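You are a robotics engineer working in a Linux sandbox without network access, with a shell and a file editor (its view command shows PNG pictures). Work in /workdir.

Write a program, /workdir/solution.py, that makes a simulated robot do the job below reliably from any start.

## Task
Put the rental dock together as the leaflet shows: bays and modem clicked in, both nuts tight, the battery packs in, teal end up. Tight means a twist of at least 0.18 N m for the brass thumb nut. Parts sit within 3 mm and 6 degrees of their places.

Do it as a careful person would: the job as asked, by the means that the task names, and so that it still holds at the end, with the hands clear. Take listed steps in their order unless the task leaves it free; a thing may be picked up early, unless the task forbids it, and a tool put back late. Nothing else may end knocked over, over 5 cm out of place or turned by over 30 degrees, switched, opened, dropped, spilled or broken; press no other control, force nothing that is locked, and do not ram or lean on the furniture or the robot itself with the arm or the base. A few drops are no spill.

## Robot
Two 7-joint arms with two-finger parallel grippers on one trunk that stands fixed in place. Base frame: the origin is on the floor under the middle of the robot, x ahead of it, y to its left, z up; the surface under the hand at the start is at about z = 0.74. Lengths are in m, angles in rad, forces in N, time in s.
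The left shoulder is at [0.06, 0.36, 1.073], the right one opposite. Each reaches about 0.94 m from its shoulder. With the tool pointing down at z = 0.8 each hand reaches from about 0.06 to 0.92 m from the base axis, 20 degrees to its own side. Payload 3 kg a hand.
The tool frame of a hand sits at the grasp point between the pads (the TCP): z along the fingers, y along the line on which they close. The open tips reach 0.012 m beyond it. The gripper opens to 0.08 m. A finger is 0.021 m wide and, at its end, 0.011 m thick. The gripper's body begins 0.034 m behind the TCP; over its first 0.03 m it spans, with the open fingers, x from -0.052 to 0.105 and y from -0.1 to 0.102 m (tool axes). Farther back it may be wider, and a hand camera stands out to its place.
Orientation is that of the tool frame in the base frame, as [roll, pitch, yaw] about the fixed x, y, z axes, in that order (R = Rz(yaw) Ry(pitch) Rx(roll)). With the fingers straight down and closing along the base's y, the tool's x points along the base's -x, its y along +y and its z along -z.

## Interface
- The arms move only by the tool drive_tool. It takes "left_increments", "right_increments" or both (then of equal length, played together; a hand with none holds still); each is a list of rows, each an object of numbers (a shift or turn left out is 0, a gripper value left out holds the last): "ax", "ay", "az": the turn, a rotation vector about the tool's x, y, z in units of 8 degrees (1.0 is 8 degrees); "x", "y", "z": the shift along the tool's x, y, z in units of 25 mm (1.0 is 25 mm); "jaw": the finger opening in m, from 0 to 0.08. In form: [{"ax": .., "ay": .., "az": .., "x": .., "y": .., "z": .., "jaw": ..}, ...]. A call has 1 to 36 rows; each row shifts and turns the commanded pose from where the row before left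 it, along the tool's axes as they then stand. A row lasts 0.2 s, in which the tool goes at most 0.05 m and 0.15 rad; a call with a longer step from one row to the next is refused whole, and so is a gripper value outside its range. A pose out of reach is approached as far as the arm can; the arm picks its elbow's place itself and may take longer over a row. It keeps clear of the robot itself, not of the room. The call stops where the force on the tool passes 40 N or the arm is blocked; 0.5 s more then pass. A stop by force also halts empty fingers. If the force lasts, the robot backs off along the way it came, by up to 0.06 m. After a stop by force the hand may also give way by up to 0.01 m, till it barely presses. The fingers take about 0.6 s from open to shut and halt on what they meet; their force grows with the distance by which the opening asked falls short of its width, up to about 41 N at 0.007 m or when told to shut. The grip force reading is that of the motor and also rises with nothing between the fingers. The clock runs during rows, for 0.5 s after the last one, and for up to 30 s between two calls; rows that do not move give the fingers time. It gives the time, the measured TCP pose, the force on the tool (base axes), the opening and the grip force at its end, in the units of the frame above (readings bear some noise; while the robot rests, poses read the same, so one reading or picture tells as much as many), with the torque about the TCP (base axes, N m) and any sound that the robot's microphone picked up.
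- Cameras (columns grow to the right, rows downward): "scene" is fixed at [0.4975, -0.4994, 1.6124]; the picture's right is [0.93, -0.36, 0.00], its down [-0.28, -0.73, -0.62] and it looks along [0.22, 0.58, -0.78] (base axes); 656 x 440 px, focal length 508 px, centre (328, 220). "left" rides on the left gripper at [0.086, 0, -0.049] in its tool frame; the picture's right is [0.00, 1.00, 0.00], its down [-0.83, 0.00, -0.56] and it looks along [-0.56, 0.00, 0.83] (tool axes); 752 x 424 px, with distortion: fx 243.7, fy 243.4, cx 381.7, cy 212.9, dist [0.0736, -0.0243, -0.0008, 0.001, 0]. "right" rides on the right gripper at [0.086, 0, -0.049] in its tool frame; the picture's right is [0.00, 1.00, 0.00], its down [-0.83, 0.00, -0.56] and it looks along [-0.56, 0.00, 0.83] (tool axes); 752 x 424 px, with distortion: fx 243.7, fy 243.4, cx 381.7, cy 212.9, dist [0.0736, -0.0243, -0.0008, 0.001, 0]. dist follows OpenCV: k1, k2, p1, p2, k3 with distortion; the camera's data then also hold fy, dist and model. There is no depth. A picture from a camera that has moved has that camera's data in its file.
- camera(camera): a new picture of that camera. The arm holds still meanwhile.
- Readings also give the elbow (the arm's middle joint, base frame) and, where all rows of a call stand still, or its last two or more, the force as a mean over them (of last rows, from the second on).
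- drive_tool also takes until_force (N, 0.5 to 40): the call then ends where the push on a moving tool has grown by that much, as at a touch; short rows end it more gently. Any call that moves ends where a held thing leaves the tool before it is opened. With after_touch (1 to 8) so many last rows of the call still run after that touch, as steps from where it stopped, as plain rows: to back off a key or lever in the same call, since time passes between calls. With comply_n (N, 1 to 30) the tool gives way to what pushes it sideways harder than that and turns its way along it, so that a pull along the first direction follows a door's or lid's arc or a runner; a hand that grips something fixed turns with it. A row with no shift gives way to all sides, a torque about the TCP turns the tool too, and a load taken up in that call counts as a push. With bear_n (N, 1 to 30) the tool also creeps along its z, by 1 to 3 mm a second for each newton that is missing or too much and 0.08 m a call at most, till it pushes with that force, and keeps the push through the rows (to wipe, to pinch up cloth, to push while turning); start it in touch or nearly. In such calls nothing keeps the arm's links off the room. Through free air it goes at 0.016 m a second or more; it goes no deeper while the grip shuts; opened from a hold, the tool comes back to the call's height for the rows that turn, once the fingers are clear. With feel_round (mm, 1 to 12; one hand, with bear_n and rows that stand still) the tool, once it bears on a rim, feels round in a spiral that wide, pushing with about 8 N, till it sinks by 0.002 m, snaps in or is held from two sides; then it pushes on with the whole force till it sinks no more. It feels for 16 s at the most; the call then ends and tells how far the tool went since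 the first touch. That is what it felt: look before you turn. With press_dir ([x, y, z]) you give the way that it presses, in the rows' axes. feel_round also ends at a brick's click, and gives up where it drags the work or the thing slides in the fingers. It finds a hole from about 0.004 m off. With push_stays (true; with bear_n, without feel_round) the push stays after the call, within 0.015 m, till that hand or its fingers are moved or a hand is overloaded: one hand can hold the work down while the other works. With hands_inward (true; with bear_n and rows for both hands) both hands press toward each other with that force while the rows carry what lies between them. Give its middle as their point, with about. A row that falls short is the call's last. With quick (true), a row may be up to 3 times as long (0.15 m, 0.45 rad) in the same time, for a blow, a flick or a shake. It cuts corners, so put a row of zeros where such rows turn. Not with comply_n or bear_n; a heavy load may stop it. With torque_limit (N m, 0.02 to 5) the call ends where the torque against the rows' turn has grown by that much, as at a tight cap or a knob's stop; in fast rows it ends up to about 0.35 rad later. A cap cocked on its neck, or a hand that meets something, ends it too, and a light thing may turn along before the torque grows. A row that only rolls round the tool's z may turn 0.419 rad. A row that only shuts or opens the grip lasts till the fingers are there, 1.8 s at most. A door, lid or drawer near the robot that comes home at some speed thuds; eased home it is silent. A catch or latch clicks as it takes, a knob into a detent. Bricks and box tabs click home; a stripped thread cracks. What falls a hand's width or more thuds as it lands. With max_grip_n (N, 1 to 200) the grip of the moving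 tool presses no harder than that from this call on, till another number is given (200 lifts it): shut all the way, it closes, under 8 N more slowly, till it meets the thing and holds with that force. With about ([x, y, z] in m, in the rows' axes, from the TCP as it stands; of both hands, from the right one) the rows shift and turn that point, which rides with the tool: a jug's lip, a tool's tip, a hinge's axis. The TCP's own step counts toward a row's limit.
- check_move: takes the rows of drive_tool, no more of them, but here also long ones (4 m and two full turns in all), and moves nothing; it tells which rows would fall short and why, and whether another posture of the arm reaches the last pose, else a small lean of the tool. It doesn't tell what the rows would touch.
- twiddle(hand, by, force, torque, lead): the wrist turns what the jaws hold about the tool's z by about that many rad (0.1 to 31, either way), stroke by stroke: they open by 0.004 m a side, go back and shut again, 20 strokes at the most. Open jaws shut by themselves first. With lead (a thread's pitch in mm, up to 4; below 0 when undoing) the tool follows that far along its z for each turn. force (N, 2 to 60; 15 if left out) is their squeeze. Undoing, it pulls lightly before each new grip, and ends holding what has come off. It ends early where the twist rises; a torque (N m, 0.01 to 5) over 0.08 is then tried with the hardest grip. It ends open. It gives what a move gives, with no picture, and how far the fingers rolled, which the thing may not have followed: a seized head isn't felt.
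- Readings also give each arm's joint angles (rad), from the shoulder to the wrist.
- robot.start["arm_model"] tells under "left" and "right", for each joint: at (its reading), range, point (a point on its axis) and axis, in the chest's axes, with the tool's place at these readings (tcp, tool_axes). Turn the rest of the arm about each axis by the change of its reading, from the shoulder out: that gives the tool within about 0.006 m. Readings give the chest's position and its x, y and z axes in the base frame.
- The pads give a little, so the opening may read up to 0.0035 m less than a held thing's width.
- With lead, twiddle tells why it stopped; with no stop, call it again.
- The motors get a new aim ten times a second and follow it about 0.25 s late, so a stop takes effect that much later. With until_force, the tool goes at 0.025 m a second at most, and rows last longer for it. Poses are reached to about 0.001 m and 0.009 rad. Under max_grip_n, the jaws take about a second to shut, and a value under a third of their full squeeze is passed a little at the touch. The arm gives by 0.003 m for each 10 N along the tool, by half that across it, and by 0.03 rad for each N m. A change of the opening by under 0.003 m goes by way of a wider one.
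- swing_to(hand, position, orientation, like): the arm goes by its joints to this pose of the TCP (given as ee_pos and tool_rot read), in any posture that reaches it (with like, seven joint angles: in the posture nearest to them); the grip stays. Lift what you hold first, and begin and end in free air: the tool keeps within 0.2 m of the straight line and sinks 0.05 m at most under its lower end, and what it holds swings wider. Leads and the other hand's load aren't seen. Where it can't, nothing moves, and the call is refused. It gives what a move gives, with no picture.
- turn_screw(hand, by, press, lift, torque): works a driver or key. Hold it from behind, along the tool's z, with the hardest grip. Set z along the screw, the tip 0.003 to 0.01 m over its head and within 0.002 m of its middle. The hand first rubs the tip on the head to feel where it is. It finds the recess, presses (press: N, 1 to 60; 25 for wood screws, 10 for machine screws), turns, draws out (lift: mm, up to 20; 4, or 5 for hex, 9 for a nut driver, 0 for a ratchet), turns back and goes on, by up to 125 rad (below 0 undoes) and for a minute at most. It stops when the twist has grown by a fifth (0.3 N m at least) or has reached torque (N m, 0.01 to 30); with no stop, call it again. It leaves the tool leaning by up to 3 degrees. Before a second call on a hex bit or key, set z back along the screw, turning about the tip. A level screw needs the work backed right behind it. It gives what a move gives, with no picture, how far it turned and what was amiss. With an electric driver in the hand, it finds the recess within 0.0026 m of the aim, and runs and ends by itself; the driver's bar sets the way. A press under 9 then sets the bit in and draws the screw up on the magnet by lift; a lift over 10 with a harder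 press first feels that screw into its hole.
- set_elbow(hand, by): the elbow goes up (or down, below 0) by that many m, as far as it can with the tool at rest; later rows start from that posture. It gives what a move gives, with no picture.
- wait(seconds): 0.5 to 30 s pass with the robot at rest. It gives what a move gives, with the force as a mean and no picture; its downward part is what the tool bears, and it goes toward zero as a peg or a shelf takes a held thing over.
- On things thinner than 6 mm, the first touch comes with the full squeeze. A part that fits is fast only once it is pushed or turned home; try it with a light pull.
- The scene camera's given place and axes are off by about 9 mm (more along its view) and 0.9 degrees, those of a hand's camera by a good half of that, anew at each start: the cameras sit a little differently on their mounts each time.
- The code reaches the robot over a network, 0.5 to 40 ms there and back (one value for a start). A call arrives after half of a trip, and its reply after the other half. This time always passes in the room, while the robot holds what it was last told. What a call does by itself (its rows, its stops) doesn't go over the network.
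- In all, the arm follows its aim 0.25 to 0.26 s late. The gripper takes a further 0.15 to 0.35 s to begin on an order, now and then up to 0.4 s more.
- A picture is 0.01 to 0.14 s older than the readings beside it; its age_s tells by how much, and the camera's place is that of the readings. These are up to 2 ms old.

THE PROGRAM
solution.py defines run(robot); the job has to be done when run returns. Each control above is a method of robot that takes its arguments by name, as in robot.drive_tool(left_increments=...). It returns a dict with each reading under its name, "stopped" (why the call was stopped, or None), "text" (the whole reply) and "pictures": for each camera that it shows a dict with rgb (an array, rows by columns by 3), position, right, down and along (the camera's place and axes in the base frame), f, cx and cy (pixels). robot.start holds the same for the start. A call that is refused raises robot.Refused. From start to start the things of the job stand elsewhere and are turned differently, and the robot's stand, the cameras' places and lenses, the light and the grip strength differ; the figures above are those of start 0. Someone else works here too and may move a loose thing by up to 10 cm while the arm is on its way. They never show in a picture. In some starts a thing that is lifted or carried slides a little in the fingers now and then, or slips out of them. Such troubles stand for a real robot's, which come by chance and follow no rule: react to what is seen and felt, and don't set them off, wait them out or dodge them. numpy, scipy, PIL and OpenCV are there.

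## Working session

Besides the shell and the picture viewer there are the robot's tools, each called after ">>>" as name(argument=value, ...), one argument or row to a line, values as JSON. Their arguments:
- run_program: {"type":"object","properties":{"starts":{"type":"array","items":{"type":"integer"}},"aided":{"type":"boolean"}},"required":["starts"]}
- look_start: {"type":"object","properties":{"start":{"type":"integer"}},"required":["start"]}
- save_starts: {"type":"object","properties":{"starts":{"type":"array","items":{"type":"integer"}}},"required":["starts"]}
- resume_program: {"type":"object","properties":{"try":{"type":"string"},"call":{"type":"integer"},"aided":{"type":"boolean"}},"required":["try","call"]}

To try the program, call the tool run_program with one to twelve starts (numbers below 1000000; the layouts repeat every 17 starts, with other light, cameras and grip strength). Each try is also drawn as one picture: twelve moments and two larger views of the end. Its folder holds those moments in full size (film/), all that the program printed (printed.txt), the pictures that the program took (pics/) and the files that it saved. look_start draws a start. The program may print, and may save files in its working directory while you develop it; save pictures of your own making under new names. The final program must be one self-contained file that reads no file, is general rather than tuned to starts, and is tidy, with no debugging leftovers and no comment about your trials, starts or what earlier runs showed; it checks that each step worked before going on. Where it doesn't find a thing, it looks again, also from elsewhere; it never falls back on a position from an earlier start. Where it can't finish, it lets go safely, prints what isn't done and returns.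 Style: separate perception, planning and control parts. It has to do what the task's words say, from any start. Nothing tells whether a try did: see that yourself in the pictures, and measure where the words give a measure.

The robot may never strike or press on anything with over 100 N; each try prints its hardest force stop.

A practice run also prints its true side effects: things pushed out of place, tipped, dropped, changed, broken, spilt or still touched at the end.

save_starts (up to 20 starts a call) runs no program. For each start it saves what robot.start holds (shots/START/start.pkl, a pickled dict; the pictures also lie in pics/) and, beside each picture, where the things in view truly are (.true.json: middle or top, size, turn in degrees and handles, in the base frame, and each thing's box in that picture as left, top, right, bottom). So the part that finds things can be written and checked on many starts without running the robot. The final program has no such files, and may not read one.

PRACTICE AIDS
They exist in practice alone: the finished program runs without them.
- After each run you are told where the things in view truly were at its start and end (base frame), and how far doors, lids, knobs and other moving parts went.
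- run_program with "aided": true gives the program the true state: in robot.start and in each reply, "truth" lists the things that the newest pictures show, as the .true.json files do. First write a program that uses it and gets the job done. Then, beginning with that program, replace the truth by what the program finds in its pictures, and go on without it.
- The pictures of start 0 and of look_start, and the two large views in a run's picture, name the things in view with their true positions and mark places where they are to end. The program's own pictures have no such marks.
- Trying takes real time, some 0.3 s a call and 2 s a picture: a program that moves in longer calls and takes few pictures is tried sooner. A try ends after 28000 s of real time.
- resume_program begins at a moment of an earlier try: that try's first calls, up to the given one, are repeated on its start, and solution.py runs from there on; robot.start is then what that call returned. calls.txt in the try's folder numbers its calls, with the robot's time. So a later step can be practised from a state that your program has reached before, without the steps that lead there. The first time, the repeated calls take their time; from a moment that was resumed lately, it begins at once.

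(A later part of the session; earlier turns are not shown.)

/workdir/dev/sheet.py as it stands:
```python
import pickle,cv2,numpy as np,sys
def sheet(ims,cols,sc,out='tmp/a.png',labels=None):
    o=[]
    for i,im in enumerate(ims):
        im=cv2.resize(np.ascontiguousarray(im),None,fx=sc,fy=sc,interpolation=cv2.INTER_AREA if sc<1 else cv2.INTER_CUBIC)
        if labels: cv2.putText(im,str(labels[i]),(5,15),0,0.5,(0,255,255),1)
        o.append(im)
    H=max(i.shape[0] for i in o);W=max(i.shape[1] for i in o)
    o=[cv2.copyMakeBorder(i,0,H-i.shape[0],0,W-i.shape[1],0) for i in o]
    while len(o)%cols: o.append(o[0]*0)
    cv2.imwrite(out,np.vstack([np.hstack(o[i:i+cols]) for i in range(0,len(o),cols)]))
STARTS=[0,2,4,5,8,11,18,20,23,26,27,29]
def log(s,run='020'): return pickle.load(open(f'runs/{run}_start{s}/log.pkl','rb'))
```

View /workdir/tmp/a.png

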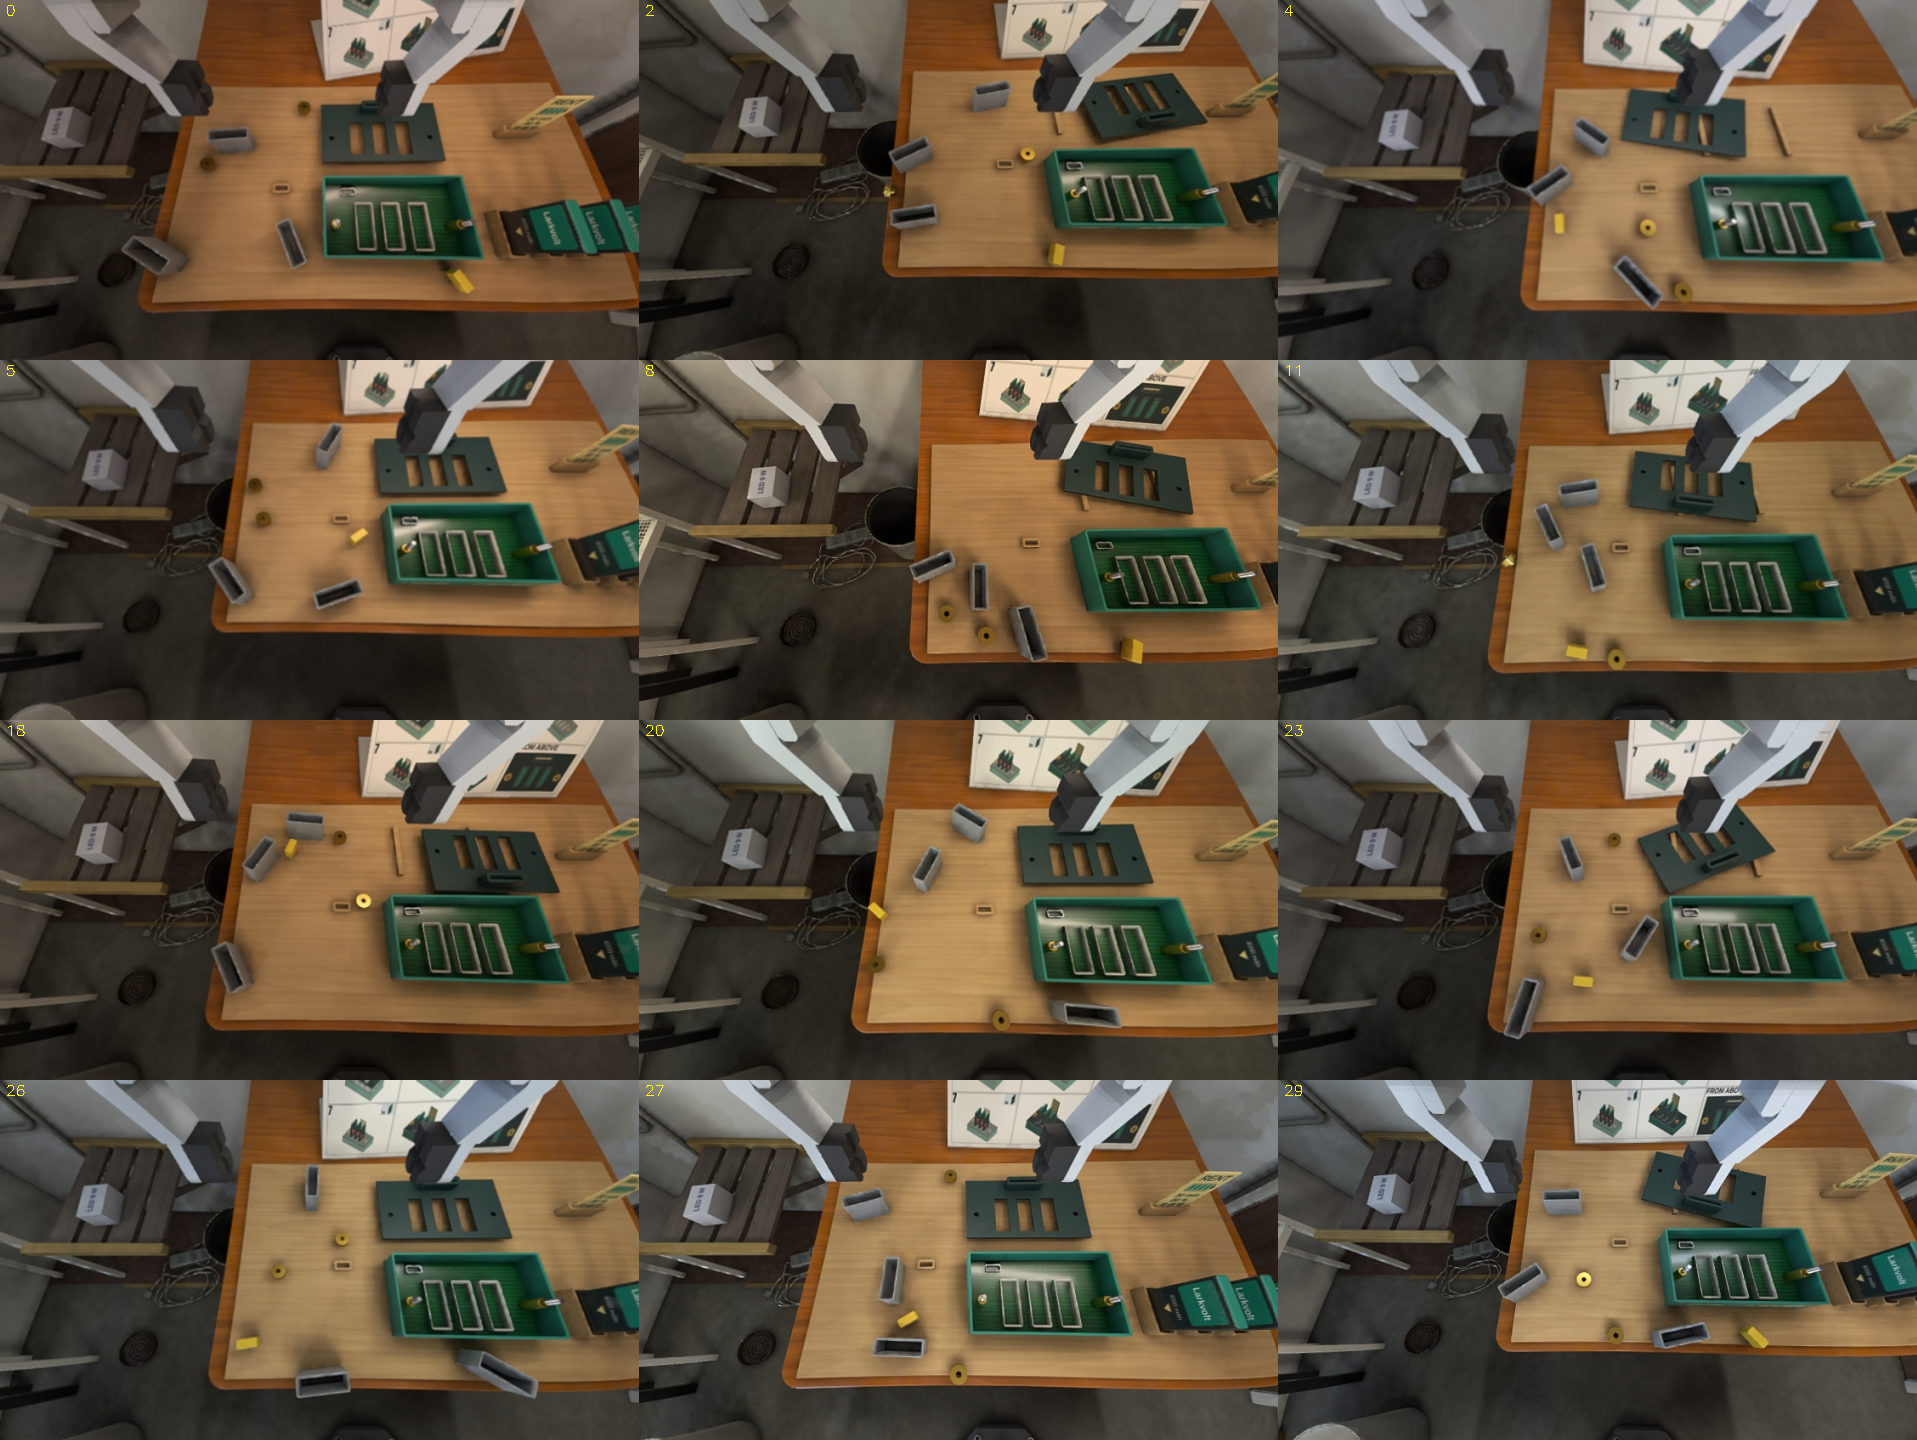

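View /workdir/tmp/b.png

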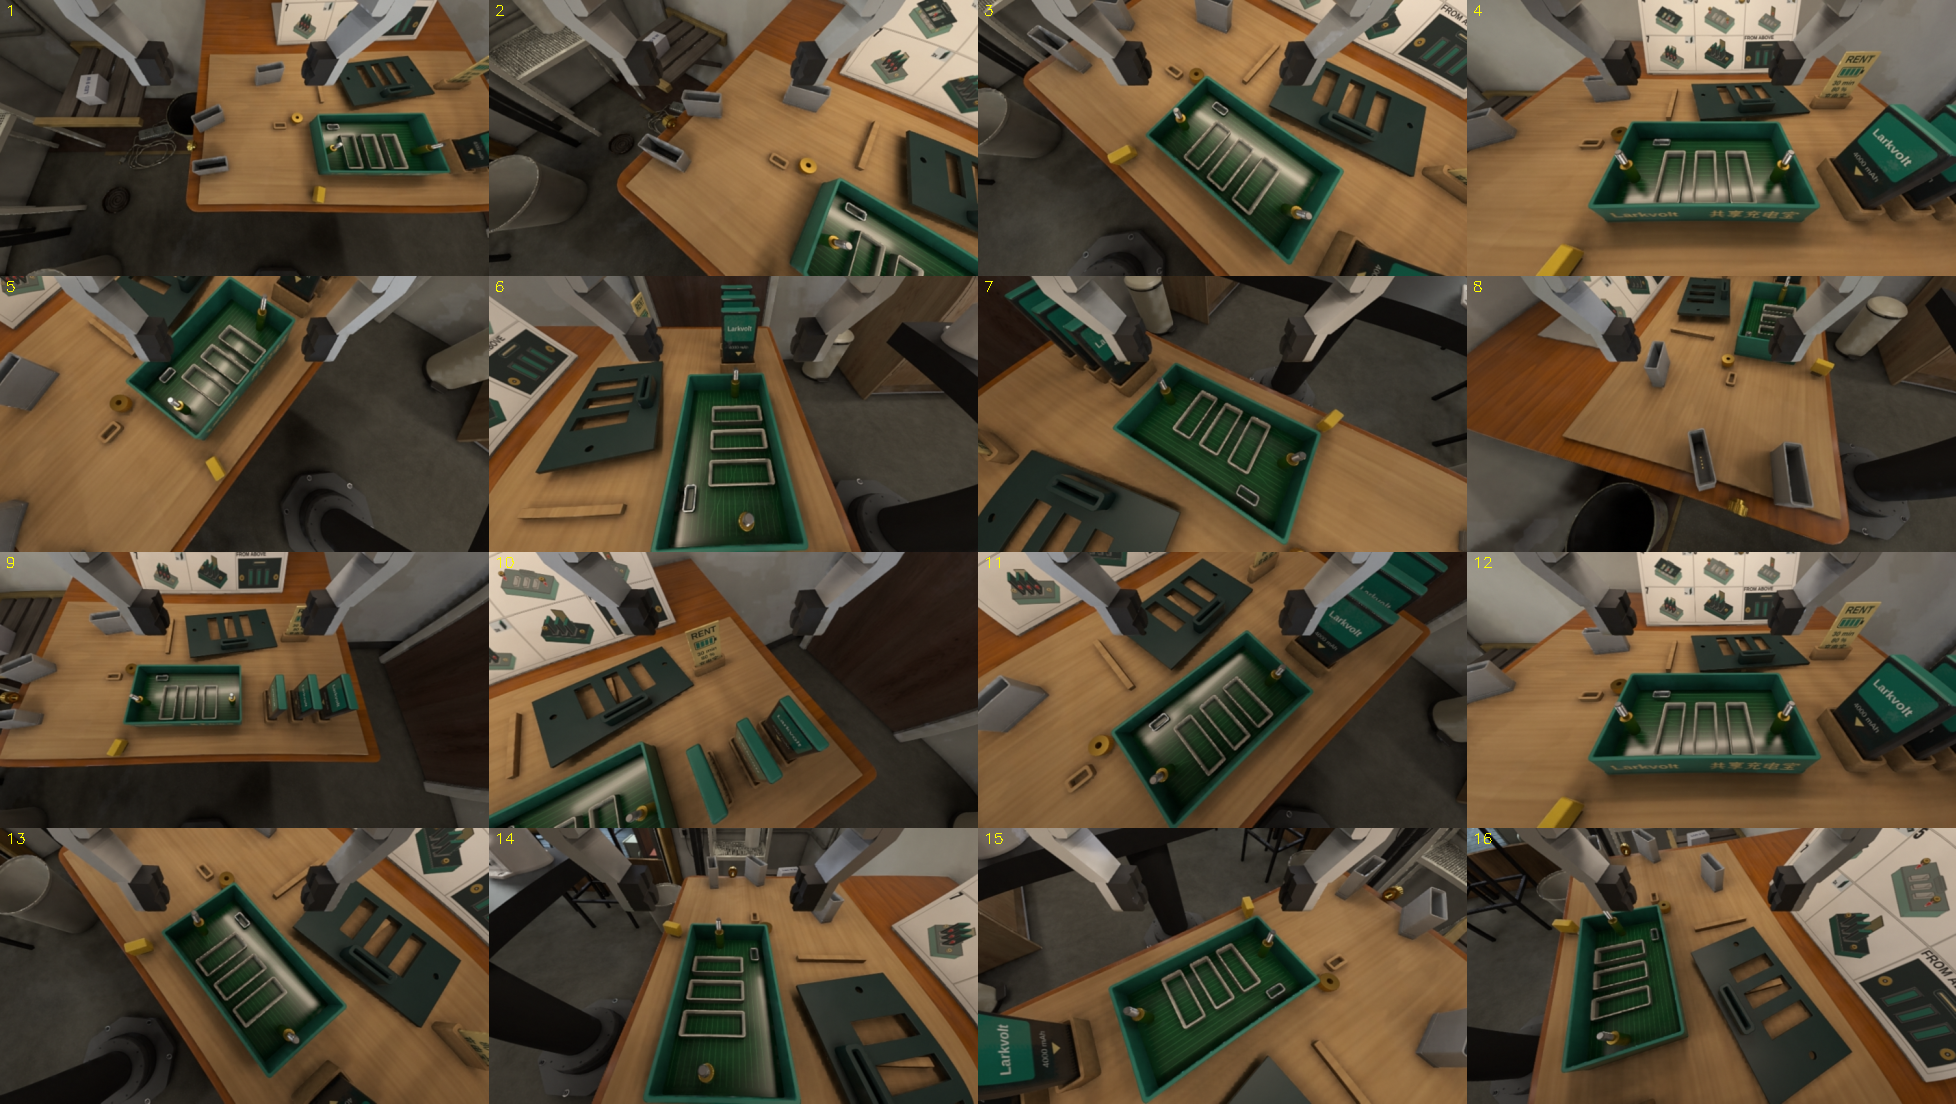

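```bash
cd /workdir && python - <<'EOF'
import sys; sys.path.insert(0,'dev')
from sheet import *
def im(s,i,run='020'):
    e=log(s,run)[i]; return e[2]['pictures'][e[1]]['rgb'][::-1,::-1,::-1]
g=lambda a:(255*(a/255.)**0.75).astype(np.uint8)
ims=[g(im(2,10)[80:400,20:520]),g(im(2,12)[60:380,250:750]),g(im(2,6)[80:400,20:520]),g(im(2,2)[100:420,200:700])]
sheet(ims,2,1.9,'tmp/a.png')
for r in ('010','014','015','017'):
    L=log(0,r); print(r,[(e[0],e[1]) for e in L])
e=log(2)[1]; print({k:(v if k!='rgb' else 0) for k,v in e[2]['pictures']['left'].items()}); print(e[2].keys()); print(e[3])
EOF
```

```text
010 [(None, 'left'), (None, 'left'), (None, 'left'), (None, 'left'), (None, 'left'), (None, 'left'), (None, 'right'), (None, 'scene'), (None, 'left'), (None, 'right'), (None, 'left'), (None, 'right'), (None, 'left'), (None, 'right')]
014 [(None, 'left'), (None, 'left'), (None, 'left'), (None, 'left'), (None, 'right'), (None, 'scene'), (None, 'left'), (None, 'right'), (None, 'left'), (None, 'right'), (None, 'left'), (None, 'right')]
015 [(None, 'left'), (None, 'left'), (None, 'left'), (None, 'left'), (None, 'left'), (None, 'left'), (None, 'left'), (None, 'left'), (None, 'left'), (None, 'left')]
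017 [(None, 'right'), (None, 'right'), (None, 'right'), (None, 'right'), (None, 'right'), (None, 'right'), (None, 'right'), (None, 'right'), (None, 'right'), (None, 'right'), (None, 'right'), (None, 'right'), (None, 'right'), (None, 'right'), (None, 'right'), (None, 'right'), (None, 'right'), (None, 'right'), (None, 'right'), (None, 'right'), (None, 'right'), (None, 'right'), (None, 'right'), (None, 'right'), (None, 'right'), (None, 'right'), (None, 'right'), (None, 'right'), (None, 'right'), (None, 'right'), (None, 'right'), (None, 'right'), (None, 'right'), (None, 'right'), (None, 'right'), (None, 'right'), (None, 'right'), (None, 'right')]
{'position': array([0.5898, 0.2003, 1.1184]), 'right': array([0.0053, 1.    , 0.003 ]), 'down': array([ 0.9399, -0.0059,  0.3413]), 'along': array([ 3.413e-01,  9.000e-04, -9.399e-01]), 'f': 243.7, 'cx': 381.7, 'cy': 212.9, 'fy': 243.4, 'dist': array([ 0.0736, -0.0243, -0.0008,  0.001 ,  0.    ]), 'model': 'radial', 'age_s': 0.023, 'rgb': 0}
dict_keys(['stopped', 'text', 'taken', 'truth', 'pictures'])
{'stopped': None, 'text': "clock: 3.3\nleft_ee_pos: [0.6607, 0.2007, 1.0489]\nleft_tool_rot: [3.14, -0.251, 3.138]\nleft_wrist_force: [1.0, -0.3, -0.6]\nleft_ft_torque: [0.02, -0.01, -0.01]\nleft_width: 0.0799\nleft_grasp_force: 0.0\nleft_joint angles: [0.175, 0.396, 0.082, 1.546, 0.028, 1.443, 0.243]\nleft_elbow: [0.2549, 0.3207, 1.3326]\nright_ee_pos: [0.3819, -0.5015, 1.0801]\nright_tool_rot: [3.141, 0.0, -3.142]\nright_wrist_force: [0.6, 0.0, 0.0]\nright_ft_torque: [0.0, 0.01, -0.04]\nright_width: 0.0799\nright_grasp_force: 0.1\nright_joint angles: [-0.166, -0.646, -0.225, 2.639, -0.148, 1.14, -0.284]\nright_elbow: [-0.0671, -0.3563, 1.3768]\nleft joints allow a turn about the tool's z of: [4.014, -1.92]\nchest position: [0.0002, -0.0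, 1.0729]\nchest axes: [[1.0, -0.0001, -0.0002], [0.0001, 1.0, 0.0], [0.0002, 0.0, 1.0]]", 'clock': 3.3, 'left_ee_pos': [0.6607, 0.2007, 1.0489], 'left_tool_rot': [3.14, -0.251, 3.138], 'left_wrist_force': [1.0, -0.3, -0.6], 'left_ft_torque': [0.02, -0.01, -0.01], 'left_width': 0.0799, 'left_grasp_force': 0.0, 'left_joint angles': [0.175, 0.396, 0.082, 1.546, 0.028, 1.443, 0.243], 'left_elbow': [0.2549, 0.3207, 1.3326], 'right_ee_pos': [0.3819, -0.5015, 1.0801], 'right_tool_rot': [3.141, 0.0, -3.142], 'right_wrist_force': [0.6, 0.0, 0.0], 'right_ft_torque': [0.0, 0.01, -0.04], 'right_width': 0.0799, 'right_grasp_force': 0.1, 'right_joint angles': [-0.166, -0.646, -0.225, 2.639, -0.148, 1.14, -0.284], 'right_elbow': [-0.0671, -0.3563, 1.3768], "left joints allow a turn about the tool's z of": [4.014, -1.92], 'chest position': [0.0002, -0.0, 1.0729], 'chest axes': [[1.0, -0.0001, -0.0002], [0.0001, 1.0, 0.0], [0.0002, 0.0, 1.0]]}
```

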